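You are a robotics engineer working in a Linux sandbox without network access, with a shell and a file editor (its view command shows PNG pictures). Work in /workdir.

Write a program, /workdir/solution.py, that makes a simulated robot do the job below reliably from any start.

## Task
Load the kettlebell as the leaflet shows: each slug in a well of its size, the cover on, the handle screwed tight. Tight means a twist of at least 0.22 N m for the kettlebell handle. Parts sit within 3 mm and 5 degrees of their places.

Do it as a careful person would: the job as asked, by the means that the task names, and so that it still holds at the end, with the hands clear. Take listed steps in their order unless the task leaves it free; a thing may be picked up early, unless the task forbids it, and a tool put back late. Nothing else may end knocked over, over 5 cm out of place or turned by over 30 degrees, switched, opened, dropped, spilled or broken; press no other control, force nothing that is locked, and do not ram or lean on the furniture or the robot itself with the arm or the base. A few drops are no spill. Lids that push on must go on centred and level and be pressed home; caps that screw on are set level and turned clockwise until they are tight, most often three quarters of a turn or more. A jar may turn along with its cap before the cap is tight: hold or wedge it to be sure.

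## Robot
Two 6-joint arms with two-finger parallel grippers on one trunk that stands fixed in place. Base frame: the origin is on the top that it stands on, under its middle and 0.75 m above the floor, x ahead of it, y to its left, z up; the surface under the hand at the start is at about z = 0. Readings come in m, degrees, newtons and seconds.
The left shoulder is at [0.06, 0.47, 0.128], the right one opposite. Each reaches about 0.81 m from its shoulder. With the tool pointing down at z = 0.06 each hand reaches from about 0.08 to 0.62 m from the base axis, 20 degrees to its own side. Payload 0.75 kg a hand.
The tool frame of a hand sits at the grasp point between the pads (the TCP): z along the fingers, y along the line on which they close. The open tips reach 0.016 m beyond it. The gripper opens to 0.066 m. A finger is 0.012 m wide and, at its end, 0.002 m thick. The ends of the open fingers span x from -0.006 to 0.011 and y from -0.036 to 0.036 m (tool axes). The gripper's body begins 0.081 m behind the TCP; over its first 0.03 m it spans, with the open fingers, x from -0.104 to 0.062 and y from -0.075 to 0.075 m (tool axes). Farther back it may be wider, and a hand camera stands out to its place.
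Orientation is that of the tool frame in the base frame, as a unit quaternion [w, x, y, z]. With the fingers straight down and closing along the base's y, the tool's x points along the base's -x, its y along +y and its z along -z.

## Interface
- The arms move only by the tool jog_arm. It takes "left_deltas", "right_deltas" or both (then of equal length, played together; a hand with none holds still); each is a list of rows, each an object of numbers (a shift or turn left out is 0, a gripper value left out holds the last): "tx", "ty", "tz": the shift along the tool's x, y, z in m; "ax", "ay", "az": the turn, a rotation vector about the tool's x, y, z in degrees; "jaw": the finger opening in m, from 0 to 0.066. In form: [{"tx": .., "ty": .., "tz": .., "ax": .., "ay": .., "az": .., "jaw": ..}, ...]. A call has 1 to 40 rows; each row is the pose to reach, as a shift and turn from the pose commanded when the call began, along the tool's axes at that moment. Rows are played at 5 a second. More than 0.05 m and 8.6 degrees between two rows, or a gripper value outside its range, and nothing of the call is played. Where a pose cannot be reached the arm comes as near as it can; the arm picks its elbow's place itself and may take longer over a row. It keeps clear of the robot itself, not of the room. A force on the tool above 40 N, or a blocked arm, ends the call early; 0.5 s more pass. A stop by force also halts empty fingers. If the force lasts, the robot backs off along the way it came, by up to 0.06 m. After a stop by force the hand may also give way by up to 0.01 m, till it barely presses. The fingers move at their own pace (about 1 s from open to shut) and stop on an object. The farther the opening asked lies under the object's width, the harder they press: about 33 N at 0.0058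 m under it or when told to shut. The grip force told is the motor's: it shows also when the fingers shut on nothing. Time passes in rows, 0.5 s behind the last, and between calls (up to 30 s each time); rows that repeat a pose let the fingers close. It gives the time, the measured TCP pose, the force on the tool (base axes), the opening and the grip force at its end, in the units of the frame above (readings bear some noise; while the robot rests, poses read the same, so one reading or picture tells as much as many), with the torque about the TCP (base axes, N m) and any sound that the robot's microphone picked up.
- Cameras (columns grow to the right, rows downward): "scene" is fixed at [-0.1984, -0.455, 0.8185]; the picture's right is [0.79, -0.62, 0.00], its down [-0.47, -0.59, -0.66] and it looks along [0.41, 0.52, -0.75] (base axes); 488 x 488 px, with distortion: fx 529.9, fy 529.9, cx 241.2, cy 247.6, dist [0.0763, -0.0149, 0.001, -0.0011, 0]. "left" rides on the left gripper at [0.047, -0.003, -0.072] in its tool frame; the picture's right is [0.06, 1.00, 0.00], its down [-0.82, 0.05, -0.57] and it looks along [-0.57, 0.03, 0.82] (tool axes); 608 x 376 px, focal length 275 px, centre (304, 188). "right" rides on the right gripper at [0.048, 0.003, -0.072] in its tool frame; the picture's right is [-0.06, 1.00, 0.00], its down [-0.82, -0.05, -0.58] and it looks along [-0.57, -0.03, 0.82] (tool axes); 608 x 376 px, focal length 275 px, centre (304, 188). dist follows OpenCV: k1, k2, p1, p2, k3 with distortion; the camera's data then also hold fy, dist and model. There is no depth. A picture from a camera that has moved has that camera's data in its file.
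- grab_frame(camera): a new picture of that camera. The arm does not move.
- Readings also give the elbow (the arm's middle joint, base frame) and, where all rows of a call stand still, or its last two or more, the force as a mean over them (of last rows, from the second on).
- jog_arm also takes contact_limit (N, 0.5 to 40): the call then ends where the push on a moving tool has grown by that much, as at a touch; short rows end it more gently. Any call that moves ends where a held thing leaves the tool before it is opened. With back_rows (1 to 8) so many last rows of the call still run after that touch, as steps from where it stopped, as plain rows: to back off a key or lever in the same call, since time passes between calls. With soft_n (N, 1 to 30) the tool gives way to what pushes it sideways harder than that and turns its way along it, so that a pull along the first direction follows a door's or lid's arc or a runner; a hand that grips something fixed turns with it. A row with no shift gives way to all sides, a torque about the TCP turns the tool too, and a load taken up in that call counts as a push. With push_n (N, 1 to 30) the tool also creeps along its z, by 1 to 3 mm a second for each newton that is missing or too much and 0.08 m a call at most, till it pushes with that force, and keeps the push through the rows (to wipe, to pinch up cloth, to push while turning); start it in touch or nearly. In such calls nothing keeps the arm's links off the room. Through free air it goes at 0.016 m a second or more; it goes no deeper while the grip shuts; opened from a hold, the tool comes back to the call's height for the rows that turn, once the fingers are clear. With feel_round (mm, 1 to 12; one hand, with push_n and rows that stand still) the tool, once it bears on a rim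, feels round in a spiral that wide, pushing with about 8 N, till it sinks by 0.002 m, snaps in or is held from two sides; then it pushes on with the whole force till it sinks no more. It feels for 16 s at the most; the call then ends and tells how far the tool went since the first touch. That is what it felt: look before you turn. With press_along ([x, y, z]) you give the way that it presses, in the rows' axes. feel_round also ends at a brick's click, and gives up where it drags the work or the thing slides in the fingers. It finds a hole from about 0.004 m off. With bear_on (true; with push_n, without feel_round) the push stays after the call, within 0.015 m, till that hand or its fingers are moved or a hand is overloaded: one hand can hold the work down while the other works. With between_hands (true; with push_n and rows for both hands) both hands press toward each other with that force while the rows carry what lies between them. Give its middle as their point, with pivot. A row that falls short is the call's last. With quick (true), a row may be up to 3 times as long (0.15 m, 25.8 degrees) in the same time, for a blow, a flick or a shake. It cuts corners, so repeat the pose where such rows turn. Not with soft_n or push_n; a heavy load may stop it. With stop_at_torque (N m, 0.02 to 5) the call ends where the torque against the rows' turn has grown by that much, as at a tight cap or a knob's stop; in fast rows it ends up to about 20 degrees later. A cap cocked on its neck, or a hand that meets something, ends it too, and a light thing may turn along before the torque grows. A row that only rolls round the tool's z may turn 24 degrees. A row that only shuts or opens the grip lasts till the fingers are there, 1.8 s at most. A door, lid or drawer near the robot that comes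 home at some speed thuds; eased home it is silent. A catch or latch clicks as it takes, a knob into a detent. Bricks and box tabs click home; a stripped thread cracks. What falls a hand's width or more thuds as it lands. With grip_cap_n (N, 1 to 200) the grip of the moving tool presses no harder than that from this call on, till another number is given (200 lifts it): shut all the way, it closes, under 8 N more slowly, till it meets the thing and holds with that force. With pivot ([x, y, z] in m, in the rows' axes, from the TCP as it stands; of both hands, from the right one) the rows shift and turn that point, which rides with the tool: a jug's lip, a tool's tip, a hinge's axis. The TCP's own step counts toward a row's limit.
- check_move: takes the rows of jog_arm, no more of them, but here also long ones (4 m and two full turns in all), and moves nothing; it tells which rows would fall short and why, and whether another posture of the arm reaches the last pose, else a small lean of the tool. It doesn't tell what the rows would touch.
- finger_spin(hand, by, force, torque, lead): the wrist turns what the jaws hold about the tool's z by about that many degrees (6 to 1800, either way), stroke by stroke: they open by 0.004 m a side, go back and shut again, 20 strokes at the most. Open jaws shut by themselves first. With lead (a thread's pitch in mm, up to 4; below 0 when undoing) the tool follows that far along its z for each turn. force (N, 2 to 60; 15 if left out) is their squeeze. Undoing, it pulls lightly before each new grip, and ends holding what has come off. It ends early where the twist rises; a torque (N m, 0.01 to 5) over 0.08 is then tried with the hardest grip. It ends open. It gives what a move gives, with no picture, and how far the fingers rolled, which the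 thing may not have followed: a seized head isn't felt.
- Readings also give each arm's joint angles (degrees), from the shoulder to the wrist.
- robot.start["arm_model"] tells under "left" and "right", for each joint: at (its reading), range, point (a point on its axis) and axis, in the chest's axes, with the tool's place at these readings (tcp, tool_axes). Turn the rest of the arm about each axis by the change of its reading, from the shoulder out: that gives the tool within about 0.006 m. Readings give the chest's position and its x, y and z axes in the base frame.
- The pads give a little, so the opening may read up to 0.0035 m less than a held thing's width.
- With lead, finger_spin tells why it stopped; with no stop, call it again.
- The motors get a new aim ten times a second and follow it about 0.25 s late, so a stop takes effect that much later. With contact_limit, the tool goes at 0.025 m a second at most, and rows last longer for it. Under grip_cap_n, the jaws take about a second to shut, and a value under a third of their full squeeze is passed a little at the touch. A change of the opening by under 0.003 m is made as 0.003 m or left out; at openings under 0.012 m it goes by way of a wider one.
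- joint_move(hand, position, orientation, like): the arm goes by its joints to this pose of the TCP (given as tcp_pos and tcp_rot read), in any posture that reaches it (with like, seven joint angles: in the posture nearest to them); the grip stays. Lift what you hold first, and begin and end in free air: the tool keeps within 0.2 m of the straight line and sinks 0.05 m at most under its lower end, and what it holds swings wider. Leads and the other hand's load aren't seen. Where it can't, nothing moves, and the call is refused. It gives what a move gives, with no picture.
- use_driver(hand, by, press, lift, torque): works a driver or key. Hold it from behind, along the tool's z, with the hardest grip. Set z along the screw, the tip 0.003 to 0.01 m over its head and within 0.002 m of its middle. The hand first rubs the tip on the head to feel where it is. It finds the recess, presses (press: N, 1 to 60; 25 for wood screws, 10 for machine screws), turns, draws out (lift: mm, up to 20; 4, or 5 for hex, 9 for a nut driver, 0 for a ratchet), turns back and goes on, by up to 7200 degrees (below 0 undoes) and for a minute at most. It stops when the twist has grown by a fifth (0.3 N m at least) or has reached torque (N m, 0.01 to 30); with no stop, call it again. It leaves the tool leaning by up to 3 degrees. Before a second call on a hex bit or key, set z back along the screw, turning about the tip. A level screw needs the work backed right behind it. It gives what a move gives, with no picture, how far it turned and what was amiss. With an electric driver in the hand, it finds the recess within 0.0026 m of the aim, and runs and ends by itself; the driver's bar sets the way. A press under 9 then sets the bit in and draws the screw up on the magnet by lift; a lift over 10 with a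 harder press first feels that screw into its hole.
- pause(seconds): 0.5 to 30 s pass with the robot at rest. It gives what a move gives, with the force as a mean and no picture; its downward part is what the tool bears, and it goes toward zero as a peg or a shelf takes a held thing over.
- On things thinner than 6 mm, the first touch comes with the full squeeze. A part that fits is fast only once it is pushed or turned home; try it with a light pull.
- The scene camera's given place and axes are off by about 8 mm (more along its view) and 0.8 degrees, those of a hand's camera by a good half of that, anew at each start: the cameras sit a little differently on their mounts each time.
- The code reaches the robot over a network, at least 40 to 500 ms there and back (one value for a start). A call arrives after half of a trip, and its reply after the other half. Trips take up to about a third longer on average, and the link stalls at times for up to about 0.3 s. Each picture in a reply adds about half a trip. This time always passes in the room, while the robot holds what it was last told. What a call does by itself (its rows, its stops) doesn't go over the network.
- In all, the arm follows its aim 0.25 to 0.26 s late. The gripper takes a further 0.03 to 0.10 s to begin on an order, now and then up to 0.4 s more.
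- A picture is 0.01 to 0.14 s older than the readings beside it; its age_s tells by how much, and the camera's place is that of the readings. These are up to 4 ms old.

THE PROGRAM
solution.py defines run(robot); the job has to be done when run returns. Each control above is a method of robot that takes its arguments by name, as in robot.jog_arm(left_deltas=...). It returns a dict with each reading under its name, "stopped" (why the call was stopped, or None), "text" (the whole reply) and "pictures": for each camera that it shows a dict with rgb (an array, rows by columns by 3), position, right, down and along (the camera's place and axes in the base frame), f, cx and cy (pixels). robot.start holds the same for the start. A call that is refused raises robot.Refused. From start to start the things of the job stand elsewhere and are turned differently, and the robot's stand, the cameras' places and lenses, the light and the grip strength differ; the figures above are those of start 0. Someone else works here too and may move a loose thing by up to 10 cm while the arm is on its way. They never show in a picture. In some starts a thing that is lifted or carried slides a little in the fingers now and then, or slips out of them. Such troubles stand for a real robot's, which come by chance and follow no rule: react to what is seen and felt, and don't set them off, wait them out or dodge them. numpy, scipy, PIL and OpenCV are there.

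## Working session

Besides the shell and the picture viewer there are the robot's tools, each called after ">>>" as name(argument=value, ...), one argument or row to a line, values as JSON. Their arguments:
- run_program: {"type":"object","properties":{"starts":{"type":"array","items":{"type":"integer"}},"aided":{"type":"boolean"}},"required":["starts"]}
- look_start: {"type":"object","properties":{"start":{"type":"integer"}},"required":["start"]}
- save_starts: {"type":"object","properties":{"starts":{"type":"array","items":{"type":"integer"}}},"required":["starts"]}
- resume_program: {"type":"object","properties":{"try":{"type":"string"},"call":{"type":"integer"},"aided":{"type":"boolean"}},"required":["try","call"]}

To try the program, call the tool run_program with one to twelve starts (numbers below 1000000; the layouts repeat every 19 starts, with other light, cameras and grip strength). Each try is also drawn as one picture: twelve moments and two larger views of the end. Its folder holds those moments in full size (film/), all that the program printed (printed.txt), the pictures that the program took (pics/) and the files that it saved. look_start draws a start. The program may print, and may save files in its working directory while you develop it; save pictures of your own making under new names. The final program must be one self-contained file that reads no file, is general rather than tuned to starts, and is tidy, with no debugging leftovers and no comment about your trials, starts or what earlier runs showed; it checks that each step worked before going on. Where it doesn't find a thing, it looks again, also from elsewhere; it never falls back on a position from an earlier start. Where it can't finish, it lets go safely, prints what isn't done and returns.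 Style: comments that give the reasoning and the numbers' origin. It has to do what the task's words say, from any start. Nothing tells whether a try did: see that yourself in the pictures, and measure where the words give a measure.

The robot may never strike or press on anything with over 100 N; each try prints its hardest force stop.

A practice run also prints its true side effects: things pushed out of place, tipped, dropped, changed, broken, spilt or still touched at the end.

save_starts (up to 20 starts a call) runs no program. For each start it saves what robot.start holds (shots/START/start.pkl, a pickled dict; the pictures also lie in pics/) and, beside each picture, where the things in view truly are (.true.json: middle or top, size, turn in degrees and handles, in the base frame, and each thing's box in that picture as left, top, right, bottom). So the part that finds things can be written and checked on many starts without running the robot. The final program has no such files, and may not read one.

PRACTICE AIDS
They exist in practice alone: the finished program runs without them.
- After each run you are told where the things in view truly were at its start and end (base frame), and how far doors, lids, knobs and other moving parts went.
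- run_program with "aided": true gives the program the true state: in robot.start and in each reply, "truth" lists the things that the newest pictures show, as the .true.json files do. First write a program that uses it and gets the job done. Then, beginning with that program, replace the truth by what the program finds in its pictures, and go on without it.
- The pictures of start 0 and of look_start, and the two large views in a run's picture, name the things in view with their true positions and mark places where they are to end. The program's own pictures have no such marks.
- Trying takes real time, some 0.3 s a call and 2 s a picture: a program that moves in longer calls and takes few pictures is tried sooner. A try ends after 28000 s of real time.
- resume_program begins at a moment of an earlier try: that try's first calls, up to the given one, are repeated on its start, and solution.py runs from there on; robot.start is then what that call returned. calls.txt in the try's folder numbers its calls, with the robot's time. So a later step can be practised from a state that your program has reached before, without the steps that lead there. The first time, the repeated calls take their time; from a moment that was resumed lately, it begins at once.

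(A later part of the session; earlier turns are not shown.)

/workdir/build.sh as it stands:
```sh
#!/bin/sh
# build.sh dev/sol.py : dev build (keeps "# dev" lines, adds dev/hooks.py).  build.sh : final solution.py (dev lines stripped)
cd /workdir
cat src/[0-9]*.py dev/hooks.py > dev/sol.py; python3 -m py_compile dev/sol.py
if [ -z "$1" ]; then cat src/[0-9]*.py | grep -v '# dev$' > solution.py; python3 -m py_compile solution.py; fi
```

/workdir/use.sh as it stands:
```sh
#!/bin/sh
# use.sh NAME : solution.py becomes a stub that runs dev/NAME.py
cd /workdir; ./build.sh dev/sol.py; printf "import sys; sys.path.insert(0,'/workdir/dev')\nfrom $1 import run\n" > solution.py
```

```bash
cd /workdir && cat src/80_job.py; cat dev/hooks.py; cat dev/sum.sh
```

```text
# ---------------------------------------------------------------- the job

class Job(Bench):
    HOVER = 25 * MM
    ELBOW_ROOM = 0.2  # a part this near may be in the way of a leaning hand
    SLIDE = 7 * MM  # a slug slides this last bit by itself, or the fingertips would press on the body

    # ---- choosing the next step

    def plan_fitting(self, part):
        if part.pose.tilt > 30 * DEG:
            return None
        places = self.body.pose @ self.seats(part) + 10 * MM * Z
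        return self.plan(part, *part.fitting_grips(), places, np.zeros(len(places)), Pose(),
                         part.CLEAR + self.HOVER - 10 * MM, part.TWIST)

    def plan_standing(self, part):
        return self.plan_move(part, part.standing(), self.plan_fitting)

    def plan_shifting(self, part):
        """For a part that lies where the hand has no room to lean, as it must to stand it up."""
        return self.plan_move(part, part.lying(), self.plan_standing) if part.pose.tilt > 30 * DEG else None

    def plan_clearing(self, part):
        """Takes the nearest loose neighbour out of the hand's way."""
        for other in sorted(self.loose, key=lambda other: norm(other.pose.p - part.pose.p))[1:]:
            if norm(other.pose.p - part.pose.p) > self.ELBOW_ROOM:
                break
            rest = other.lying() if other.pose.tilt > 30 * DEG else other.standing()
            places, costs = self.free_spots(other, rest)
            costs[norm(places - part.pose.p) < self.ELBOW_ROOM + 0.02] = np.inf
            transfer = self.plan(other, *other.moving_grips(), places, costs, rest, self.LIFT)
            if transfer:
                return transfer
        return None

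    def plan_move(self, part, rest, onward):
        """A Transfer to a free spot, such that `onward` then finds a next step."""
        places, costs = self.free_spots(part, rest)
        before = part.pose
        for _ in range(8):
            transfer = self.plan(part, *part.moving_grips(), places, costs, rest, self.LIFT)
            if not transfer:
                break
            part.pose = transfer.goal
            works = onward(part)
            part.pose = before
            if works:
                return transfer
            costs[norm(places - (transfer.goal @ rest.inverse()).p) < 0.06] = np.inf
        return None

    def advance(self):
        """Fit the next part, or else take the most direct step toward that."""
        checkpoint(self)  # dev
        name = self.missing()[0].name
        parts = [part for part in self.loose if part.name == name]
        if not parts:
            raise Trouble(f"no {name} was found")
        for planner, step in ((self.plan_fitting, self.fit_part), (self.plan_standing, self.move),
                              (self.plan_shifting, self.move), (self.plan_clearing, self.move)):
            transfers = list(filter(None, map(planner, parts)))
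            if transfers:
                return step(min(transfers, key=lambda transfer: transfer.cost))
        raise Trouble(f"the {name} can't be reached")

    # ---- fitting a part

    def fit_part(self, transfer):
        arm, part = transfer.arm, transfer.part
        seat = self.nearest_seat(part, transfer.goal.p)
        self.pick(transfer)
        watcher = self.watcher(arm)
        arrival = Pose(transfer.goal.R, self.body.pose @ seat + (part.CLEAR + self.HOVER) * Z)
        self.travel(arm, arm.links.angles(arrival @ transfer.grip))
        self.insert(arm, seat)
        self.release(arm)
        if not self.sits(part, seat, part.PROUD, watcher):
            raise Trouble(f"the {part.name} is not in its place")
        self.accept(part)

    def insert(self, arm, seat):
        part = arm.load

        def over(height, aside=0.0):
            return arm.holding_at(self.body.pose @ Pose(p=seat + height * Z + aside))

        def height():
            return self.body.pose.local(part.pose.p)[2] - seat[2]

        # After two misses the aim goes round the middle, in case the pictures mislead it.
        for aside in [0 * Z, 0 * Z, *0.7 * MM * heading(2 * circle(5))]:
            arm.line(over(part.CLEAR + 18 * MM), 0.3)
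            self.measure(arm, over_body=True)
            arm.creep(over(part.ENTRY + 3 * MM, aside), -Z, 0.7 * MM)
            # The arm is so soft that it presses with under 10 N if the part catches on the rim.
            arm.line(over(part.ENTRY - 11 * MM, aside), 0.1)
            log("in", (self.body.pose.local(part.pose.p) - seat) / MM - part.ENTRY / MM * Z, arm.force, 'foot', (part.pose @ (-0.034 * Z) - self.body.pose @ seat) @ frame(Z, arm.tool.R[:, 0])[:, :2] / MM)  # dev
            if height() < part.ENTRY - 4 * MM:
                break
            arm.line(over(part.CLEAR + 35 * MM), 0.3)
        else:
            raise Trouble(f"the {part.name} would not go in")
        if part.TWIST:
            hub = Pose(p=part.pose.p)
            twist = level(scaled(np.linspace(0, -2 * MM, 12), Z), np.linspace(0, -part.TWIST, 12))
            arm.follow(hub @ twist @ hub.inverse() @ arm.tool, 0.7)
        else:
            end = self.SLIDE if isinstance(part, Slug) else 0.0
            for aim in (end + part.ENTRY / 3, end, end - 3 * MM):
                if height() > end + 2 * MM:
                    arm.line(over(aim), 0.15)
        log("home", (self.body.pose.local(part.pose.p) - seat) / MM, arm.force)  # dev

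    def sits(self, part, seat, proud, arm):
        """Look whether the part is home; in doubt, look again from elsewhere."""
        wanted = Pose(frame(Z, part.pose.R[:, 0]), self.body.pose @ seat + proud * Z)
        # A slug is upright if it is in its well at all, and that shows from above.
        for elevation in [None] * isinstance(part, Slug) + [20 * DEG, 40 * DEG]:
            part.pose = wanted
            if elevation:
                self.park(self.other(arm))
            views = self.look_round(arm, wanted.p, elevation) if elevation else [arm.picture()]
            turns = np.array([2, 2, 4]) if elevation else 0.1
            seen = self.refit_on_body(part, views, turns, np.array([0.3, 0.3, 4]), (8, 6, 4, 3, 2, 2))
            log("sits", seen, (part.pose.p - wanted.p) / MM, part.pose.tilt / DEG); truth(part.name, "body")  # dev
            if seen and self.is_home(part, proud):
                return True
        return False

    # ---- screwing the handle
    # The open fingers stand astride the bar and turn it like a fork. Unlike a grip,
    # they let the handle follow its thread and can't drag the body about.

    RISE = 45 * MM  # lifts the fingertips clear over the bar
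    BACKLASH = 50 * DEG  # from square to the bar until both open fingers touch it
    TIGHT = 0.3  # N m: the 0.22 that are asked, and a third more
    # The thread takes eight or nine half turns. All but the first are slow, since a stop comes 0.25 s late.
    quick_strokes = 6

    def fork(self, handle):
        """A hand and its pose astride the bar, as upright as its reach allows."""
        bar = handle.pose @ (Handle.BAR * Z)
        arm = min(self.arms, key=lambda arm: norm(arm.links.shoulder - bar))
        back = unit((arm.links.shoulder - bar) * [1, 1, 0])
        for lean in np.arange(0, 25, 2) * DEG:
            pose = Pose(frame(-np.cos(lean) * Z - np.sin(lean) * back, back), bar).backed(-4 * MM)
            if arm.links.room(arm.links.angles(pose.backed(self.RISE))) > 0:
                return arm, pose
        raise Trouble("the handle is out of reach")

    def stroke(self, arm, handle, axis):
        """Half a turn; returns whether the handle withstood the twist twice."""
        def rolled():
            return arm.links.sense * arm.q[5]

        checkpoint(self)  # dev
        # Under the cover the body is round, so the handle's turn stands for that of the whole.
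        if not self.follow_body([arm.picture()], 15, (30, 20, 12, 8, 4, 2, 2)):
            raise Trouble("the kettlebell is not where it was")
        truth("handle", "body")  # dev
        limit = Linkage.HIGH[5]
        bar = handle.pose.R[:, 0] @ arm.tool.R
        square = (rolled() + np.arctan2(bar[1], bar[0]) + limit) % np.pi - limit
        arm.roll(square - rolled())
        astride = Pose(frame(axis, arm.tool.R[:, 0]), handle.pose @ (Handle.BAR * Z)).backed(-4 * MM)
        arm.creep(astride, axis, 2 * MM, 3)
        step = (10 if self.quick_strokes > 0 else 2.5) * DEG
        self.quick_strokes -= 1
        # The stroke leaves room for a slow second try, since a jolt may stop the first.
        tight = (arm.roll(limit - 20 * DEG - square, step, stop_at_torque=self.TIGHT)
                 and arm.roll(20 * DEG, 1.5 * DEG, stop_at_torque=self.TIGHT))
        log("stroke", square / DEG, rolled() / DEG, tight, arm.torque @ arm.read.axis, arm.force, (arm.tool.p - astride.p) / MM)  # dev
        turned = max(rolled() - square - self.BACKLASH, 0)
        self.place_body(self.body.pose @ level(0 * Z, -turned))
        arm.roll(square + turned - rolled())
        arm.line(arm.tool.backed(self.RISE), 0.5)
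        return bool(tight)

    def screw(self):
        """Turn the handle until it is tight; returns whether it is then down on the cover."""
        handle = list(self.fitted)[-1]
        arm, fork = self.fork(handle)
        self.park(self.other(arm))
        self.travel(arm, arm.links.angles(fork.backed(self.RISE)))
        log("FORK", arm.side, 180 - fork.tilt / DEG)  # dev
        if not any(self.stroke(arm, handle, fork.axis) for _ in range(13)):
            raise Trouble("the handle does not get tight")
        # A handle that is cocked on its thread would be tight too, but with a gap under it.
        return self.sits(handle, self.seats(handle)[0], 0.0, arm)

    # ---- the whole job

    def work(self):
        """Go on from whatever state things are in, looking anew after a trouble; returns what is left undone."""
        for attempt in range(10):
            try:
                self.survey(stray=min(attempt, 2) * 4 * DEG)
                if self.unfound():
                    self.survey(stray=8 * DEG)
                # A part needs four steps at most: clearing its way, shifting, standing and fitting it.
                for _ in range(4 * len(self.missing())):
                    if self.missing():
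                        self.advance()
                if not self.missing():
                    return [] if self.screw() else ["the handle is stuck above the cover"]
            except self.troubles as trouble:
                print(f"Trouble: {trouble}.")
                log("TROUBLE", trouble, where(trouble))  # dev
                self.clear_hands()
        return [f"a {part.name} is not fitted" for part in self.missing()] + ["the handle is not tight"]


def run(robot):
    robot = Proxy(robot)  # dev
    job = Job(robot)
    undone = job.work()
    with contextlib.suppress(*job.troubles):
        job.park()
    print(f"Not done: {', '.join(undone)}." if undone else "The kettlebell is loaded and its handle is tight.")


# ---- dev hooks: log.txt and dNNN.jpg overlays in the run's folder
import os as _os, pickle as _pickle
U = np.array([DEG] * 3 + [MM] * 3)
STATE = dict(calls=0, shots=0, truth={}, time=0, quiet=False)
def _fmt(x):
    if isinstance(x, (float, np.floating)): return f"{x:.3f}" if abs(x) < 0.1 else f"{x:.2f}" if abs(x) < 10 else f"{x:.1f}"
    if isinstance(x, (list, tuple, np.ndarray)): return "[" + " ".join(_fmt(y) for y in x) + "]"
    return str(x)
def log(*a):
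    if STATE['quiet']: return print(*(_fmt(x) for x in a)) if STATE['quiet'] == 'print' else None
    with open("log.txt", "a") as f: f.write(f"{STATE['calls']} " + " ".join(_fmt(x) for x in a) + "\n")
def overlay(view, things, solids, scale=2):
    im = cv2.resize((255 * (np.clip(view.rgb, 0, 255) / 255) ** 0.7).astype(np.uint8)[..., ::-1], None, fx=scale, fy=scale, interpolation=cv2.INTER_CUBIC)
    for t in things:
        e = Edges(t, view, list(things) + list(solids), 2); u, _ = view.project(t.pose @ e.local)
        for p, k in zip(u, e.matched()): cv2.circle(im, tuple(np.round((p * scale - 0.5) * 4).astype(int)), 8, (0, 255, 0) if k else (0, 0, 255), -1, cv2.LINE_AA, 2)
    return im
def show(views, things, solids=()):
    if STATE['quiet']: return
    for k, v in enumerate(views[:3]):
        im = overlay(v, things, solids); cv2.putText(im, str(STATE['calls']), (5, 40), 0, 1.5, (0, 255, 255), 3)
        cv2.imwrite(f"d{STATE['calls']:04d}_{things[0].name[:2]}{k}.jpg", im, [cv2.IMWRITE_JPEG_QUALITY, 80])
def truth(*names):
    log("   truth", [(t['name'].split()[1], np.array(t['centre']) * 1000, t.get('yaw'), t.get('tilt')) for t in STATE['truth'] or [] if any(n in t['name'] for n in names)])
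def checkpoint(job):
    if not STATE['quiet']: _pickle.dump(job, open(f"state_{STATE['calls']:04d}.pkl", "wb"))
def restore(robot, run, call):
    job = _pickle.load(open(f"/workdir/runs/{run}/state_{call:04d}.pkl", "rb")); STATE['calls'] = call; p = Proxy(robot)
    for a in job.arms: a.robot = p
    job.troubles = (Trouble, robot.Refused)
    return job
def _none(): return None
class Proxy:
    def __init__(s, robot):
        s._r = robot; s.start = robot.start; s.Refused = robot.Refused; STATE['truth'] = robot.start.get('truth')
        _pickle.dump((STATE['calls'], 'start', {}, dict(robot.start)), open("rec.pkl", "ab"))
    def __reduce_ex__(s, p): return (_none, ())
    def __getattr__(s, name):
        def call(**k):
            r = getattr(s._r, name)(**k); STATE['calls'] += 1
            with open("rec.pkl", "ab") as f: _pickle.dump((STATE['calls'], name, k, dict(r)), f)
            if r.get('truth'): STATE['truth'] = r['truth']
            extra = [l for l in r['text'].split('\n') if name != 'grab_frame' and not l.startswith(('left', 'right', 'chest', 'time_s', 'stops so far'))]
            if extra: log("   >>", " | ".join(extra)[:300].replace("; the commanded pose now lies on the row's line, as far along as the tool got", ""))
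            return r
        return call
def where(e):
    import traceback; return '>'.join(f.name for f in traceback.extract_tb(e.__traceback__)[1:])
Bench.__getstate__ = lambda s: {k: v for k, v in s.__dict__.items() if k != 'troubles'}
#!/bin/bash
# sum.sh RUN : short digest of each start's log
cd /workdir; for d in runs/$1_*; do python3 - $d <<'P'
import sys,re
d=sys.argv[1]; L=open(d+'/log.txt').read().split('\n'); n=lambda s:[float(x) for x in re.findall(r'-?\d+\.?\d*',s)]
out=[]
for l in L:
    w=l.split()
    if len(w)<2: continue
    if w[1]=='PICK': out.append(f"| {w[0]} {w[2][:2]}{'L' if ' left ' in l else 'R'}")
    elif w[1]=='grip': v=n(l); out.append(f"g{v[1]:.2f}"+(f"(slid {max(map(abs,v[6:9])):.0f}mm {v[9]:.0f}d)" if max(map(abs,v[6:9]))>3.5 or v[9]>4 else ''))
    elif w[1]=='in': v=n(l); out.append('in' if v[3]<-4 else 'MISS')
    elif w[1]=='put': out.append(f'put{n(l)[-1]:.0f}N')
    elif w[1]=='sits': v=n(l); out.append(('s' if w[2]=='True' else 'NOTSIT')+f'{v[3]:.1f}')
    elif w[1]=='TROUBLE': out.append(f"\n   !!{l[:130]}\n  ")
    elif w[1]=='SURVEY': out.append(f"survey{l.count('[')//2-1}")
    elif w[1]=='>>' and 'torque grew' not in l: out.append(f'[{l[:110]}]')
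st=[l for l in L if ' stroke ' in l]
print(d[5:],*out,'strokes',len(st))
P
done
```

```bash
cd /workdir && cat > dev/faults.json <<'E'
{"48":["back:br","doubt:ha"],"60":["drop:st","off:br"],"61":["drop:co","lost:br"],"62":["off:co","drop:ha"],"63":["lost:st","off:ha"],"64":["lost:co","lost:ha"]}
E
./use.sh fault; cat solution.py; free -m; df -h /workdir | tail -1; du -sh runs; ps aux --sort=-rss | head -5
```

```text
import sys; sys.path.insert(0,'/workdir/dev')
from fault import run
               total        used        free      shared  buff/cache   available
Mem:            3984         328        3286          13         593        3656
Swap:              0           0           0
/dev/vda        252G  4.2G   77G   6% /
2.7G	runs
USER       PID %CPU %MEM    VSZ   RSS TTY      STAT START   TIME COMMAND
root         1  0.3  0.3  65664 13608 ?        S<Ll Jan03   0:53 /process_api --firecracker-init --addr 0.0.0.0:2024 --max-ws-buffer-size 32768 --block-local-connections --log-vsock-port 5002 --control-vsock-port 5001 --listen-vsock-port 2024 --tcp-readiness-only --auth-required
agent     5266  0.0  0.1   7112  4228 ?        R    01:11   0:00 ps aux --sort=-rss
agent      735  0.0  0.0   6152  3532 ?        Ss   Jan03   0:00 bash /dev/fd/3
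```

>>> run_program(
  starts=[48,60,61,62,63,64],
  aided=true,
)

```text
start 48: the program ran to its end; ended at 1125 s after 447 calls; force stops 0; side effects: none; picture: runs/018_start48/film.png
truly, at the start (base frame, m): kettlebell body middle [0.186, 0.0, 0.075], turned -95.0 degrees; thick steel slug middle [0.335, 0.29, 0.014], turned 178.0 degrees; thin brass slug middle [0.096, 0.179, 0.034], turned -76.0 degrees; thick steel slug middle [0.354, 0.192, 0.046], turned -162.0 degrees; thick steel slug middle [0.332, -0.034, 0.046], turned 154.0 degrees; thin brass slug middle [0.236, 0.152, 0.046], turned 6.0 degrees; kettlebell cover middle [0.064, -0.148, 0.033], turned 179.0 degrees; kettlebell handle middle [0.306, -0.179, 0.029], turned -118.0 degrees; kettlebell leaflet middle [0.484, -0.028, 0.133], turned -95.0 degrees; kettlebell board middle [0.226, -0.004, 0.011], turned -95.0 degrees; red gym shorts middle [0.431, 0.421, 0.032], its own corners (two of the hem, then the upper outer ends) [[0.389, 0.434, 0.001], [0.389, 0.31, 0.001], [0.492, 0.297, 0.006], [0.529, 0.422, 0.002]], the middle of its top edge [0.451, 0.344, 0.001], 18% lying open
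truly, at the end (base frame, m): kettlebell body middle [0.184, 0.001, 0.075], turned -98.0 degrees; kettlebell cover middle [0.183, 0.0, 0.103], turned 146.0 degrees; kettlebell handle middle [0.184, 0.001, 0.188], turned -166.0 degrees; red gym shorts middle [0.431, 0.421, 0.032], its own corners (two of the hem, then the upper outer ends) [[0.389, 0.434, 0.001], [0.389, 0.31, 0.001], [0.492, 0.297, 0.006], [0.529, 0.422, 0.002]], the middle of its top edge [0.451, 0.344, 0.001], 18% lying open
Trouble: injected.
Trouble: the fingers missed the handle.
Trouble: the handle is not in its place.
The kettlebell is loaded and its handle is tight.

start 60: the program ran to its end; ended at 1224 s after 461 calls; force stops 0; side effects: none; picture: runs/018_start60/film.png
truly, at the start (base frame, m): kettlebell body middle [0.322, -0.01, 0.075], turned -94.0 degrees; thick steel slug middle [0.362, 0.221, 0.046], turned 131.0 degrees; thin brass slug middle [0.227, 0.118, 0.046], turned 94.0 degrees; thick steel slug middle [0.347, 0.152, 0.046], turned -16.0 degrees; thick steel slug middle [0.439, 0.175, 0.046], turned 61.0 degrees; thin brass slug middle [0.429, 0.097, 0.046], turned 109.0 degrees; kettlebell cover middle [0.149, -0.162, 0.034], turned -2.0 degrees; kettlebell handle middle [0.35, -0.266, 0.03], turned 103.0 degrees; kettlebell board middle [0.297, -0.029, 0.011], turned -94.0 degrees; kettlebell leaflet middle [0.569, -0.041, 0.133], turned -94.0 degrees; red gym shorts middle [0.483, 0.424, 0.032], its own corners (two of the hem, then the upper outer ends) [[0.44, 0.434, 0.001], [0.444, 0.31, 0.002], [0.55, 0.303, 0.006], [0.581, 0.43, 0.002]], the middle of its top edge [0.507, 0.347, 0.001], 18% lying open
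truly, at the end (base frame, m): kettlebell body middle [0.322, -0.01, 0.075], turned -96.0 degrees; kettlebell cover middle [0.322, -0.011, 0.103], turned -33.0 degrees; kettlebell handle middle [0.322, -0.01, 0.188], turned -147.0 degrees; red gym shorts middle [0.483, 0.424, 0.032], its own corners (two of the hem, then the upper outer ends) [[0.44, 0.434, 0.001], [0.444, 0.31, 0.002], [0.55, 0.303, 0.006], [0.581, 0.43, 0.002]], the middle of its top edge [0.507, 0.347, 0.001], 18% lying open
Trouble: injected drop.
Trouble: injected drop.
The kettlebell is loaded and its handle is tight.

start 61: the program ran to its end; ended at 1002 s after 427 calls; force stops 0; side effects: none; picture: runs/018_start61/film.png
truly, at the start (base frame, m): kettlebell body middle [0.259, 0.044, 0.075], turned -169.0 degrees; thick steel slug middle [0.052, 0.264, 0.014], turned -87.0 degrees; thin brass slug middle [0.125, 0.077, 0.046], turned -95.0 degrees; thick steel slug middle [0.224, 0.228, 0.046], turned -88.0 degrees; thick steel slug middle [0.245, -0.084, 0.046], turned 175.0 degrees; thin brass slug middle [0.396, -0.158, 0.011], turned -108.0 degrees; kettlebell cover middle [0.123, -0.149, 0.035], turned 82.0 degrees; kettlebell handle middle [0.3, -0.135, 0.074], turned -88.0 degrees; kettlebell leaflet middle [0.508, -0.013, 0.133], turned -81.0 degrees; kettlebell board middle [0.225, 0.028, 0.011], turned -88.0 degrees
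truly, at the end (base frame, m): kettlebell body middle [0.259, 0.044, 0.075], turned -170.0 degrees; kettlebell cover middle [0.259, 0.043, 0.103], turned 67.0 degrees; kettlebell handle middle [0.259, 0.044, 0.188], turned -176.0 degrees
Trouble: injected drop.
Trouble: injected drop.
The kettlebell is loaded and its handle is tight.

start 62: the program ran to its end; ended at 1890 s after 862 calls; force stops 0; side effects: none; picture: runs/018_start62/film.png
truly, at the start (base frame, m): kettlebell body middle [0.295, -0.007, 0.075], turned -97.0 degrees; thick steel slug middle [0.227, 0.277, 0.034], turned 70.0 degrees; thin brass slug middle [0.278, 0.252, 0.046], turned 112.0 degrees; thick steel slug middle [0.45, 0.038, 0.046], turned -30.0 degrees; thick steel slug middle [0.493, -0.071, 0.014], turned -97.0 degrees; thin brass slug middle [0.372, 0.08, 0.046], turned -102.0 degrees; kettlebell handle middle [0.384, -0.184, 0.074], turned -97.0 degrees; kettlebell board middle [0.335, -0.012, 0.011], turned -97.0 degrees; kettlebell leaflet middle [0.628, -0.032, 0.133], turned -94.0 degrees; red gym shorts middle [0.547, 0.429, 0.032], its own corners (two of the hem, then the upper outer ends) [[0.505, 0.442, 0.001], [0.501, 0.318, 0.002], [0.607, 0.304, 0.006], [0.645, 0.43, 0.002]], the middle of its top edge [0.567, 0.352, 0.001], 18% lying open
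truly, at the end (base frame, m): kettlebell body middle [0.296, -0.008, 0.075], turned -98.0 degrees; thick steel slug middle [0.227, 0.277, 0.034], turned 70.0 degrees; thin brass slug middle [0.278, 0.251, 0.046], turned 112.0 degrees; thick steel slug middle [0.422, 0.035, 0.046], turned -45.0 degrees; thick steel slug middle [0.493, -0.071, 0.014], turned -97.0 degrees; thin brass slug middle [0.372, 0.08, 0.046], turned -102.0 degrees; kettlebell handle middle [0.384, -0.185, 0.074], turned -97.0 degrees; red gym shorts middle [0.547, 0.429, 0.032], its own corners (two of the hem, then the upper outer ends) [[0.505, 0.442, 0.001], [0.501, 0.318, 0.002], [0.607, 0.304, 0.006], [0.645, 0.43, 0.002]], the middle of its top edge [0.567, 0.352, 0.001], 18% lying open
Trouble: the steel slug would not go in.
Trouble: the steel slug is not over the body.
Trouble: the steel slug would not go in.
Trouble: the steel slug is not over the body.
Trouble: the steel slug would not go in.
Trouble: the steel slug is not over the body.
Trouble: the steel slug is not over the body.
Trouble: the steel slug is not over the body.
Trouble: the steel slug is not over the body.
Trouble: the steel slug is not over the body.
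Not done: a steel slug is not fitted, a steel slug is not fitted, a steel slug is not fitted, a brass slug is not fitted, a brass slug is not fitted, a cover is not fitted, a handle is not fitted, the handle is not tight.

start 63: the program ran to its end; ended at 587 s after 250 calls; force stops 0; side effects: none; picture: runs/018_start63/film.png
truly, at the start (base frame, m): kettlebell body middle [0.185, -0.034, 0.075], turned -91.0 degrees; thick steel slug middle [0.231, 0.209, 0.046], turned -132.0 degrees; thin brass slug middle [0.157, 0.246, 0.034], turned 133.0 degrees; thick steel slug middle [0.216, 0.146, 0.046], turned -23.0 degrees; thick steel slug middle [0.298, 0.033, 0.046], turned 178.0 degrees; thin brass slug middle [0.323, 0.099, 0.046], turned -156.0 degrees; kettlebell cover middle [0.12, -0.241, 0.035], turned -58.0 degrees; kettlebell handle middle [0.325, -0.246, 0.029], turned -110.0 degrees; kettlebell leaflet middle [0.484, -0.041, 0.133], turned -91.0 degrees; kettlebell board middle [0.225, -0.035, 0.011], turned -91.0 degrees; red gym shorts middle [0.394, 0.425, 0.032], its own corners (two of the hem, then the upper outer ends) [[0.351, 0.434, 0.001], [0.359, 0.31, 0.002], [0.465, 0.307, 0.006], [0.491, 0.435, 0.002]], the middle of its top edge [0.421, 0.35, 0.001], 18% lying open
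truly, at the end (base frame, m): kettlebell body middle [0.185, -0.034, 0.075], turned -92.0 degrees; kettlebell cover middle [0.185, -0.033, 0.103], turned -58.0 degrees; kettlebell handle middle [-0.01, -0.177, 0.071], turned 24.0 degrees; kettlebell board middle [0.225, -0.035, 0.011], turned -91.0 degrees; red gym shorts middle [0.394, 0.425, 0.032], its own corners (two of the hem, then the upper outer ends) [[0.351, 0.434, 0.001], [0.359, 0.31, 0.002], [0.465, 0.307, 0.006], [0.491, 0.435, 0.002]], the middle of its top edge [0.421, 0.35, 0.001], 18% lying open; kettlebell leaflet middle [0.484, -0.041, 0.133], turned -91.0 degrees
Trouble: injected drop.
Trouble: injected drop.
Trouble: the right arm has no free way.
Trouble: the right arm has no free way.
Trouble: the right arm has no free way.
Trouble: the right arm has no free way.
Trouble: the right arm has no free way.
Trouble: the right arm has no free way.
Trouble: the right arm has no free way.
Trouble: the right arm has no free way.
Not done: a handle is not fitted, the handle is not tight.

start 64: the program ran to its end; ended at 520 s after 270 calls; force stops 0; side effects: none; picture: runs/018_start64/film.png
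truly, at the start (base frame, m): kettlebell body middle [0.324, -0.036, 0.075], turned 78.0 degrees; thick steel slug middle [0.308, 0.259, 0.014], turned -174.0 degrees; thin brass slug middle [0.105, 0.191, 0.011], turned 94.0 degrees; thick steel slug middle [0.411, 0.139, 0.046], turned -178.0 degrees; thick steel slug middle [0.401, 0.084, 0.046], turned -116.0 degrees; thin brass slug middle [0.238, 0.122, 0.046], turned -107.0 degrees; kettlebell cover middle [0.14, -0.23, 0.034], turned -19.0 degrees; kettlebell handle middle [0.334, -0.248, 0.029], turned 19.0 degrees; kettlebell board middle [0.28, -0.045, 0.011], turned -91.0 degrees; kettlebell leaflet middle [0.534, -0.04, 0.133], turned -90.0 degrees; red gym shorts middle [0.429, 0.422, 0.032], its own corners (two of the hem, then the upper outer ends) [[0.385, 0.43, 0.001], [0.398, 0.307, 0.002], [0.504, 0.307, 0.006], [0.526, 0.436, 0.002]], the middle of its top edge [0.458, 0.348, 0.001], 18% lying open
truly, at the end (base frame, m): kettlebell body middle [0.324, -0.036, 0.075], turned 78.0 degrees; kettlebell cover middle [0.324, -0.035, 0.103], turned -49.0 degrees; kettlebell handle middle [0.329, -0.243, 0.029], turned 18.0 degrees; kettlebell board middle [0.28, -0.045, 0.011], turned -91.0 degrees; kettlebell leaflet middle [0.534, -0.04, 0.133], turned -90.0 degrees
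Trouble: injected drop.
Trouble: injected drop.
Trouble: the right arm has no free way.
Trouble: the right arm has no free way.
Trouble: the right arm has no free way.
Trouble: the right arm has no free way.
Trouble: the right arm has no free way.
Trouble: the right arm has no free way.
Trouble: the right arm has no free way.
Trouble: the right arm has no free way.
Not done: a handle is not fitted, the handle is not tight.
```

```bash
cd /workdir && dev/sum.sh 018 | cut -c1-420 | head -70; head -45 runs/018_start62/log.txt | cut -c1-330
```

```text
018_start48 survey7 | 34 stL g0.79 in s1.0 | 56 stL g0.86 in s1.1 | 77 stL g0.89 put10N | 95 stL g0.86 in s0.5 | 120 brL [130 >> FAULT back:br] 
   !!130 TROUBLE injected advance>fit_part>insert>measure2
   put12N survey4 | 172 brL g0.86 in s0.7 | 195 brL g0.84 in s0.4 | 220 coR g0.64 in s-0.9 | 251 haR 
   !!259 TROUBLE the fingers missed the handle advance>move>pick
   survey1 | 296 haR g0.55 put13N | 317 haR g0.58 in [343 >> FAULT doubt:ha] 
   !!343 TROUBLE the handle is not in its place advance>fit_part
   survey0 s0.9 strokes 8
018_start60 survey7 | 34 stL [45 >> FAULT drop:st] [46    >> heard: thud] 
   !!46 TROUBLE injected drop advance>fit_part>insert>measure2
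   survey7 | 80 stL g0.86 in s1.0 | 105 stL g0.83 in s0.1 | 131 stL g0.80 put10N | 149 stL g0.86 in s1.2 | 174 brL [184 >> FAULT off:br] [185 >> FAULT drop:br] [186    >> heard: thud] 
   !!186 TROUBLE injected drop advance>fit_part>insert>measure2
   survey4 | 220 brL g0.89 in s0.3 | 242 brL put19N | 261 brL g0.76 put10N | 280 brL g0.82 in s-0.4 | 305 coR g0.64 in s-0.9 | 337 haR g0.63 put10N | 360 haR g0.63 in s0.1 s0.1 strokes 8
018_start61 survey7 | 34 stR g0.84 in s2.0 | 56 stL g0.81 in s1.7 | 79 stL g0.88 put24N | 98 stL g0.89 in s1.2 | 121 brR [134 >> FAULT lost:br] 
   !!135 TROUBLE injected drop advance>fit_part>travel2
   survey4 | 170 brR g0.74 in s0.6 | 191 haL g0.61 put13N | 214 brR g0.66 put9N | 233 brR g0.75 MISS g0.75 in s-0.5 | 267 coR [277 >> FAULT drop:co] 
   !!278 TROUBLE injected drop advance>fit_part>insert>measure2
   survey1 | 314 haL g0.54 in s0.4 s0.8 strokes 9
018_start62 survey7 | 34 stL g0.88 MISS g0.84 MISS g0.86 MISS g0.87 MISS g0.82 MISS g0.81 MISS g0.87 MISS 
   !!104 TROUBLE the steel slug would not go in advance>fit_part>insert
   put9N survey7 | 145 stL g0.83 MISS g0.86 
   !!166 TROUBLE the steel slug is not over the body advance>fit_part>insert>measure2>measure
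   put5N survey7 | 207 stL g0.86 MISS g0.84 MISS g0.86 MISS g0.86 MISS g0.79 MISS g0.82 MISS g0.82 MISS 
   !!269 TROUBLE the steel slug would not go in advance>fit_part>insert
   put5N survey7 | 311 stL g0.88 MISS g0.86 MISS g0.84 MISS g0.84 MISS g0.84 MISS g0.86 MISS g0.82 
   !!368 TROUBLE the steel slug is not over the body advance>fit_part>insert>measure2>measure
   put8N survey7 | 410 stL g0.84 MISS g0.83 MISS g0.84 MISS g0.86 MISS g0.86 MISS g0.84 MISS g0.82 MISS 
   !!474 TROUBLE the steel slug would not go in advance>fit_part>insert
   put12N survey7 | 516 stL g0.80 MISS g0.86 
   !!534 TROUBLE the steel slug is not over the body advance>fit_part>insert>measure2>measure
   put13N survey7 | 575 stL g0.83 MISS g0.84 MISS g0.86 
   !!606 TROUBLE the steel slug is not over the body advance>fit_part>insert>measure2>measure
   put13N survey7 | 647 stL g0.81 MISS g0.88 MISS g0.84 MISS g0.84 MISS g0.85 MISS g0.88 
   !!703 TROUBLE the steel slug is not over the body advance>fit_part>insert>measure2>measure
   put9N survey7 | 744 stL g0.88 MISS g0.84 MISS g0.88 MISS g0.88 MISS g0.86 MISS g0.88 
   !!793 TROUBLE the steel slug is not over the body advance>fit_part>insert>measure2>measure
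   put8N survey7 | 835 stL g0.85 MISS g0.85 
   !!853 TROUBLE the steel slug is not over the body advance>fit_part>insert>measure2>measure
   put13N strokes 0
018_start63 survey7 | 34 stL [43 >> FAULT lost:st] 
   !!44 TROUBLE injected drop advance>fit_part>travel2
   survey7 | 78 stL g0.86 in s1.2 | 102 stL g0.86 in s0.8 | 124 stL g0.86 in s1.1 | 144 brL g0.85 in s0.5 | 165 brL g0.90 in s0.6 | 185 coR g0.75 in s-0.0 | 215 haR g0.63 put10N | 237 haR [248 >> FAULT off:ha] [249 >> FAULT drop:ha] 
   !!250 TROUBLE injected drop advance>fit_part>insert>measure2
   
   !!250 TROUBLE the right arm has no free way survey>overview>park>travel2>travel>travel
   
   !!250 TROUBLE the right arm has no free way survey>overview>park>travel2>travel>travel
   
   !!250 TROUBLE the right arm has no free way survey>overview>park>travel2>travel>travel
   
   !!250 TROUBLE the right arm has no free way survey>overview>park>travel2>travel>travel
   
   !!250 TROUBLE the right arm has no free way survey>overview>park>travel2>travel>travel
   
   !!250 TROUBLE the right arm has no free way survey>overview>park>travel2>travel>travel
   
   !!250 TROUBLE the right arm has no free way survey>overview>park>travel2>travel>travel
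   
   !!250 TROUBLE the right arm has no free way survey>overview>park>travel2>travel>travel
   strokes 0
018_start64 survey7 | 34 stL g0.90 in s0.3 | 56 stL g0.87 in s0.8 | 79 stL g0.80 put4N | 97 stL g0.90 in s0.6 | 119 brL g0.86 in s-0.3 | 139 brL g0.88 put14N | 158 brR g0.82 in s-0.1 | 184 coR [191 >> FAULT lost:co] 
   !!192 TROUBLE injected drop advance>fit_part>travel2
   survey2 | 228 coR g0.64 in s-1.2 | 260 haR [269 >> FAULT lost:ha] 
   !!270 TROUBLE injected drop advance>move>travel2
   
   !!270 TROUBLE the right arm has no free way survey>overview>park>travel2>travel>travel
   
   !!270 TROUBLE the right arm has no free way survey>overview>park>travel2>travel>travel
   
   !!270 TROUBLE the right arm has no free way survey>overview>park>travel2>travel>travel
   
34 anchors 0.70 #.#######.######
34 anchors 0.70 #.#######.######
34 anchors 0.70 #.#######.######
34 calibrated [0.76 0.71 0.83 0.78 0.79 0.77 0.75 0.86 0.81 0.43 0.86 0.82 0.83 0.74 0.79 0.80]
34 found body 0.58 0.88
34 seated? steel slug 0.27
34 SURVEY [0.29 -0.011 0.085] [[cov [0.21 -0.20 0.012] 0 0.92] [han [0.38 -0.19 0.013] 0 0.76] [bra [0.37 0.076 0.045] 0 0.81] [bra [0.28 0.25 0.044] 1 0.75] [ste [0.45 0.033 0.046] 0 0.74] [ste [0.23 0.28 0.033] 0 0.66] [ste [0.49 -0.077 0.014] 88 0.52]]
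34 PICK steel slug [448.8 33.2 45.5] tilt 0.41 cost 0.061 left lean 23.9 24.0 open 58.0 to [329.7 -16.2 80.0] 0.000
37 refit steel slug 0.75 [447.1 35.0 43.9] 0.080 moved [-1.69 1.77 -1.62] 0.48
38    creep [24.1 2.65 -55.0] 0.46 [-1.10 2.00 1.30] 0.000
39    creep [8.07 -0.44 -14.4] 0.31 [1.00 -3.10 3.00] 1.44
40    creep [2.64 -1.40 0.15] 0.43 [-3.20 4.90 0.20] -1.73
41    creep [-0.066 -0.69 1.89] 0.23 [-5.50 7.00 -0.10] -3.72
42 shut 27.5 20.1 [0.14 -0.16 0.29 -0.74 -0.11 2.44]
43 lifted 27.5 [-0.70 1.80 -7.20]
46 grip steel slug 0.88 [330.4 -16.4 138.4] 0.20 moved [-0.57 0.31 0.26] 0.38
46 body 0.30 1.91 [3.25 -2.04] [[0.27 -0.52 0.11 -1.05 -0.40 -0.20]]
46    truth [[body [295.0 -7.00 75.0] -97.0 0] [steel [227.0 277.0 34.0] 70.0 0] [steel [335.0 -14.0 139.0] -45.0 0] [steel [493.0 -71.0 14.0] -97.0 90]]
46    creep [2.72 -0.68 -15.9] 0.20 [4.30 -11.5 -0.20] 0.000
47    creep [-0.79 -0.73 -13.5] 0.86 [1.90 -5.70 -0.40] 3.50
48    creep [-1.07 -1.65 -5.11] 0.48 [2.20 -3.10 -0.30] 5.24
49    creep [-0.51 -1.66 0.87] 0.25 [-3.40 9.20 -6.20] 3.09
50    creep [0.80 0.12 1.07] 0.24 [-2.90 8.10 -3.20] 2.89
51    creep [0.49 1.13 0.68] 0.064 [1.00 -4.00 -1.30] 3.28
52    creep [0.39 0.82 2.58] 0.20 [1.70 -4.90 -0.50] 1.38
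54 in [1.10 0.89 -0.62] [0.30 -4.70 12.9] foot [-1.53 1.33]
57 grip steel slug 0.84 [334.4 -16.3 133.5] 1.27 moved [-0.31 0.36 -0.98] 0.99
57 body 0.32 1.41 [0.47 -0.57] [[0.19 -0.30 0.039 -1.61 -0.44 -0.97]]
57    truth [[body [295.0 -7.00 75.0] -97.0 0] [steel [227.0 277.0 34.0] 70.0 0] [steel [339.0 -14.0 134.0] -45.0 1] [steel [493.0 -71.0 14.0] -97.0 90]]
57    creep [-1.20 0.20 -11.0] 1.27 [1.40 -3.50 -0.30] 0.000
58    creep [-2.08 0.099 -0.28] 0.96 [5.30 -10.0 -1.10] -9.72
59    creep [-0.65 -0.81 -0.49] 0.19 [4.20 -10.2 -1.40] -9.30
60    creep [0.95 0.088 -2.30] 0.47 [-0.60 3.40 -7.20] -7.13
61    creep [0.55 1.09 -2.69] 0.53 [0.60 -2.80 -2.50] -5.01
62    creep [0.64 0.58 -2.59] 0.36 [-0.40 1.80 -4.20] -3.09
63    creep [0.15 0.19 -2.79] 0.16 [0.40 -0.70 -3.30] -0.95
65 in [1.13 2.70 -1.58] [0.30 -4.80 12.0] foot [-3.61 0.92]
68 grip steel slug 0.86 [332.3 -16.2 140.1] 2.78 moved [-0.85 0.023 1.69] 2.43
68 body 0.33 -1.99 [1.75 1.07] [[0.14 -0.37 0.039 -1.53 -1.11 -0.19]]
68    truth [[body [295.0 -7.00 75.0] -97.0 0] [steel [227.0 277.0 34.0] 70.0 0] [steel [337.0 -13.0 141.0] -45.0 2] [steel [493.0 -71.0 14.0] -97.0 90]]
68    creep [1.47 -0.86 -17.5] 2.78 [0.50 -2.10 0.20] 0.000
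69    creep [-0.99 0.38 -0.32] 0.73 [4.70 -10.0 -1.20] -9.68
70    creep [-0.10 -0.82 2.95] 0.46 [5.10 -10.2 -1.80] -12.7
71    creep [-0.23 -0.43 2.97] 0.19 [4.50 -10.5 -1.30] -12.7
72 in [0.57 1.68 -0.20] [1.00 -3.80 4.10] foot [-2.38 0.62]
```

```bash
cd /workdir && ls runs/018_start62/ | head -20; cat dev/tile.py; cat dev/off.py; python3 dev/tile.py runs/018_start62/d0046_* runs/018_start62/d0057_*
```

```text
calls.txt
d0037_st0.jpg
d0046_st0.jpg
d0046_wh0.jpg
d0057_st0.jpg
d0057_wh0.jpg
d0068_st0.jpg
d0068_wh0.jpg
d0075_st0.jpg
d0075_wh0.jpg
d0081_st0.jpg
d0081_wh0.jpg
d0089_st0.jpg
d0089_wh0.jpg
d0098_st0.jpg
d0098_wh0.jpg
d0148_st0.jpg
d0157_st0.jpg
d0157_wh0.jpg
d0166_st0.jpg
import sys,cv2,numpy as np
cols=int(sys.argv[1]); ims=[cv2.imread(f) for f in sys.argv[2:]]; w=1600//cols
ims=[cv2.resize(i,(w,int(i.shape[0]*w/i.shape[1])),interpolation=cv2.INTER_AREA) for i in ims]; h=max(i.shape[0] for i in ims)
S=np.zeros((((len(ims)-1)//cols+1)*h,cols*w,3),np.uint8)
for k,i in enumerate(ims): S[k//cols*h:k//cols*h+i.shape[0],k%cols*w:k%cols*w+w]=i
cv2.imwrite('/workdir/v/a.jpg',S,[cv2.IMWRITE_JPEG_QUALITY,90])
import sys; sys.path.insert(0,'/workdir/dev')
from sol import *
import pickle,time
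np.set_printoptions(precision=2,suppress=True,linewidth=180)
START=pickle.load(open('/workdir/shots/0/start.pkl','rb'))
class FakeRobot: start=START; Refused=KeyboardInterrupt
def FakeArm(h): return Arm(FakeRobot,h)
def draw(view,things,solids=(),scale=2,crop=None,gamma=0.7):
    im=cv2.resize((255*(np.clip(view.rgb,0,255)/255)**gamma).astype(np.uint8)[...,::-1],None,fx=scale,fy=scale,interpolation=cv2.INTER_CUBIC)
    allp=[]
    for t in things:
        e=Edges(t,view,list(things)+list(solids),2); u,_=view.project(t.pose@e.local); m=e.matched(); allp.append(u)
        for p,k in zip(u,m): cv2.circle(im,tuple(np.round((p*scale-0.5)*4).astype(int)),7,(0,255,0) if k else (0,0,255),-1,cv2.LINE_AA,2)
    if crop:
        u=np.vstack(allp); c=((u.min(0)+u.max(0))/2*scale) if len(u) else np.array([100,100])
        im=cv2.getRectSubPix(im,(crop,crop),(float(round(c[0])),float(round(c[1]))))
    return im
def tile(ims,cols,out):
    h=max(i.shape[0] for i in ims); w=max(i.shape[1] for i in ims); S=np.zeros((((len(ims)-1)//cols+1)*h,cols*w,3),np.uint8)
    for k,i in enumerate(ims): S[k//cols*h:k//cols*h+i.shape[0],k%cols*w:k%cols*w+i.shape[1]]=i
    cv2.imwrite(out,S)
def load5(run):
    log=pickle.load(open(f'/workdir/runs/{run}/log.pkl','rb')); arms={h:FakeArm(h) for h in ('left','right')}
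    views=[View(arms[l['hand']],l['pic'],l['read'][l['hand']+'_opening']) for l in log[1:] if l['read'][l['hand']+'_opening']>0.01]
    return arms,views,log[0]['truth']
import glob,os
def survey(run):
    """calibrated views of a saved survey (calibration cached)"""
    d=glob.glob(f'/workdir/runs/{run}')[0]; start,log,g=pickle.load(open(d+'/survey.pkl','rb'))
    class Rb: pass
    Rb.start=start; arms={h:Arm(Rb,h) for h in ('left','right')}
    views=[View(arms[l['hand']],l['pic'],l['opening']) for l in log]
    T={}
    for l in log+[start,g]:
        for t in l.get('truth') or []: T[t['name'],tuple(np.round(t['centre'],2))]=t
    T=list(T.values())
    if os.path.exists(d+'/calib.pkl'):
        A,W,bp,op=pickle.load(open(d+'/calib.pkl','rb'))
        for h,(m,e) in A.items(): arms[h].mount,arms[h].links.error=m,e
        for v,w in zip(views,W): v.wobble=w; v.place(); v.mask_fingers()
        body,board=Body(bp),Board(op)
    else:
        for a in arms.values(): find_mount(a,[v for v in views if v.arm is a])
        body,board=calibrate(views)
        pickle.dump(({h:(a.mount,a.links.error) for h,a in arms.items()},[v.wobble for v in views],body.pose,board.pose),open(d+'/calib.pkl','wb'))
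    return arms,views,T,body,board
RUNS=[os.path.basename(os.path.dirname(p)) for p in sorted(glob.glob('/workdir/runs/*/survey.pkl'))]
def gauge(T,body):
    b=[t for t in T if t['name']=='kettlebell body'][0]
    return body.pose@level(np.r_[b['centre'][:2],Body.HEIGHT],b['yaw']*DEG).inverse()
PAL=np.array([[255,0,255],[0,0,0],[160,160,0],[200,200,200],[120,180,220],[0,220,255],[0,0,255]],np.uint8)
def greys(arms,views,board):
    for a in arms.values(): a.grey=board_colour(board,[v for v in views if v.arm is a])
STATE['quiet']=True
def records(run):
    out=[]
    with open(glob.glob(f'/workdir/runs/{run}/rec.pkl')[0],'rb') as f:
        while True:
            try:
                c,n,k,r=pickle.load(f); last={**(out[-1][3] if out else {}),**r}; out.append((c,n,k,last))
            except EOFError: return out
def state(run,call): return pickle.load(open(glob.glob(f'/workdir/runs/{run}/state_{call:04d}.pkl')[0],'rb'))
def rec_views(run,arms,mask=True):
    V={}
    for c,name,k,r in records(run):
        if name=='grab_frame' and k['camera']!='scene':
            a=[a for a in arms if a.side==k['camera']][0]; v=View(a,r['pictures'][a.side],r[a.side+'_opening']); v.truth=r.get('truth'); v.reply=r; V[c]=v
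            if mask: v.mask_fingers()
    return V
def to_survey(run):
    """write survey.pkl from a recorded run so that survey(run) works"""
    R=records(run); log=[dict(hand=k['camera'],pic=r['pictures'][k['camera']],opening=r[k['camera']+'_opening'],truth=r.get('truth')) for c,n,k,r in R if n=='grab_frame'][:16]
    pickle.dump((R[0][3],log,{}),open(f'/workdir/runs/{run}/survey.pkl','wb'))
def from_pics(run,count=16):
    """write survey.pkl from the pictures of an unlogged run (needs shots/START)"""
    import json
    d=f'/workdir/runs/{run}'; n=run.split('start')[1]; start=pickle.load(open(f'/workdir/shots/{n}/start.pkl','rb')); log=[]
    for f in [f for f in sorted(glob.glob(d+'/pics/*.png')) if '/000_' not in f][:count]:
        pic={k:np.array(v) for k,v in json.load(open(f[:-3]+'json')).items()}; pic['rgb']=cv2.imread(f)[...,::-1].copy()
        log.append(dict(hand=f.split('_')[-1][:-4],pic=pic,opening=0.0659))
    T=[]
    for f in glob.glob(f'/workdir/shots/{n}/pics/*.true.json'):
        j=json.load(open(f)); T+=j if isinstance(j,list) else j.get('things',[])
    pickle.dump((start,log,dict(truth=T)),open(d+'/survey.pkl','wb'))Traceback (most recent call last):
  File "/workdir/dev/tile.py", line 2, in <module>
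    cols=int(sys.argv[1]); ims=[cv2.imread(f) for f in sys.argv[2:]]; w=1600//cols
ValueError: invalid literal for int() with base 10: 'runs/018_start62/d0046_st0.jpg'
```

View /workdir/v/a.jpg

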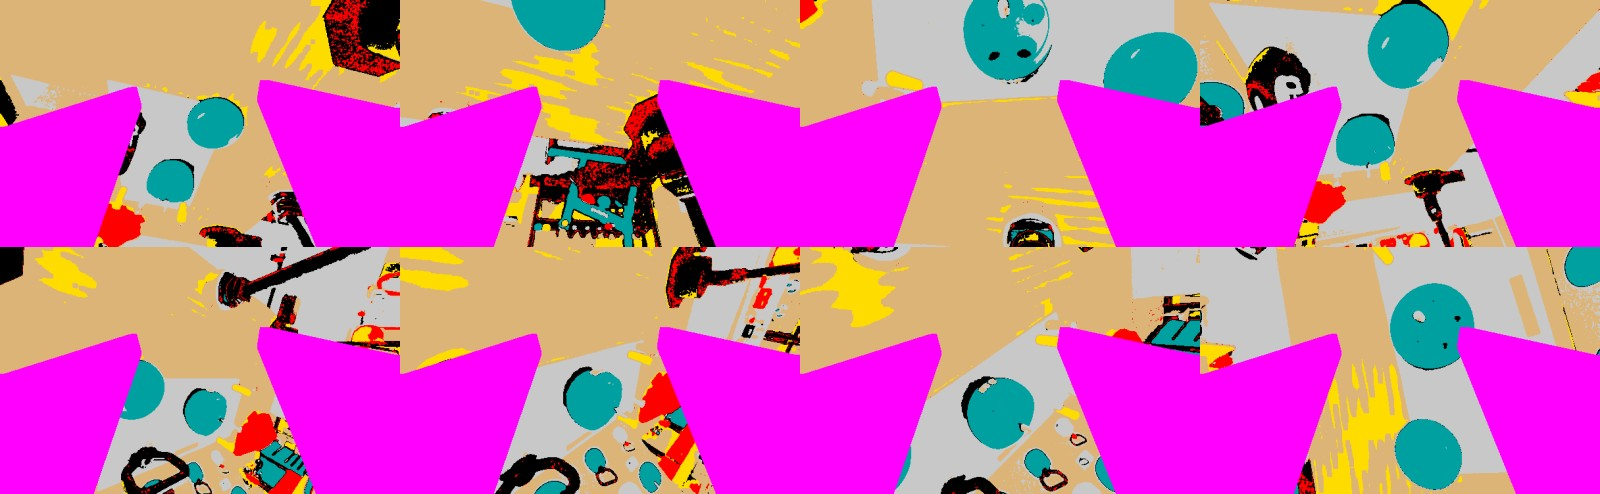

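```bash
cd /workdir && python3 dev/tile.py 2 runs/018_start62/d0046_* runs/018_start62/d0057_*
```

```text
(no output)
```

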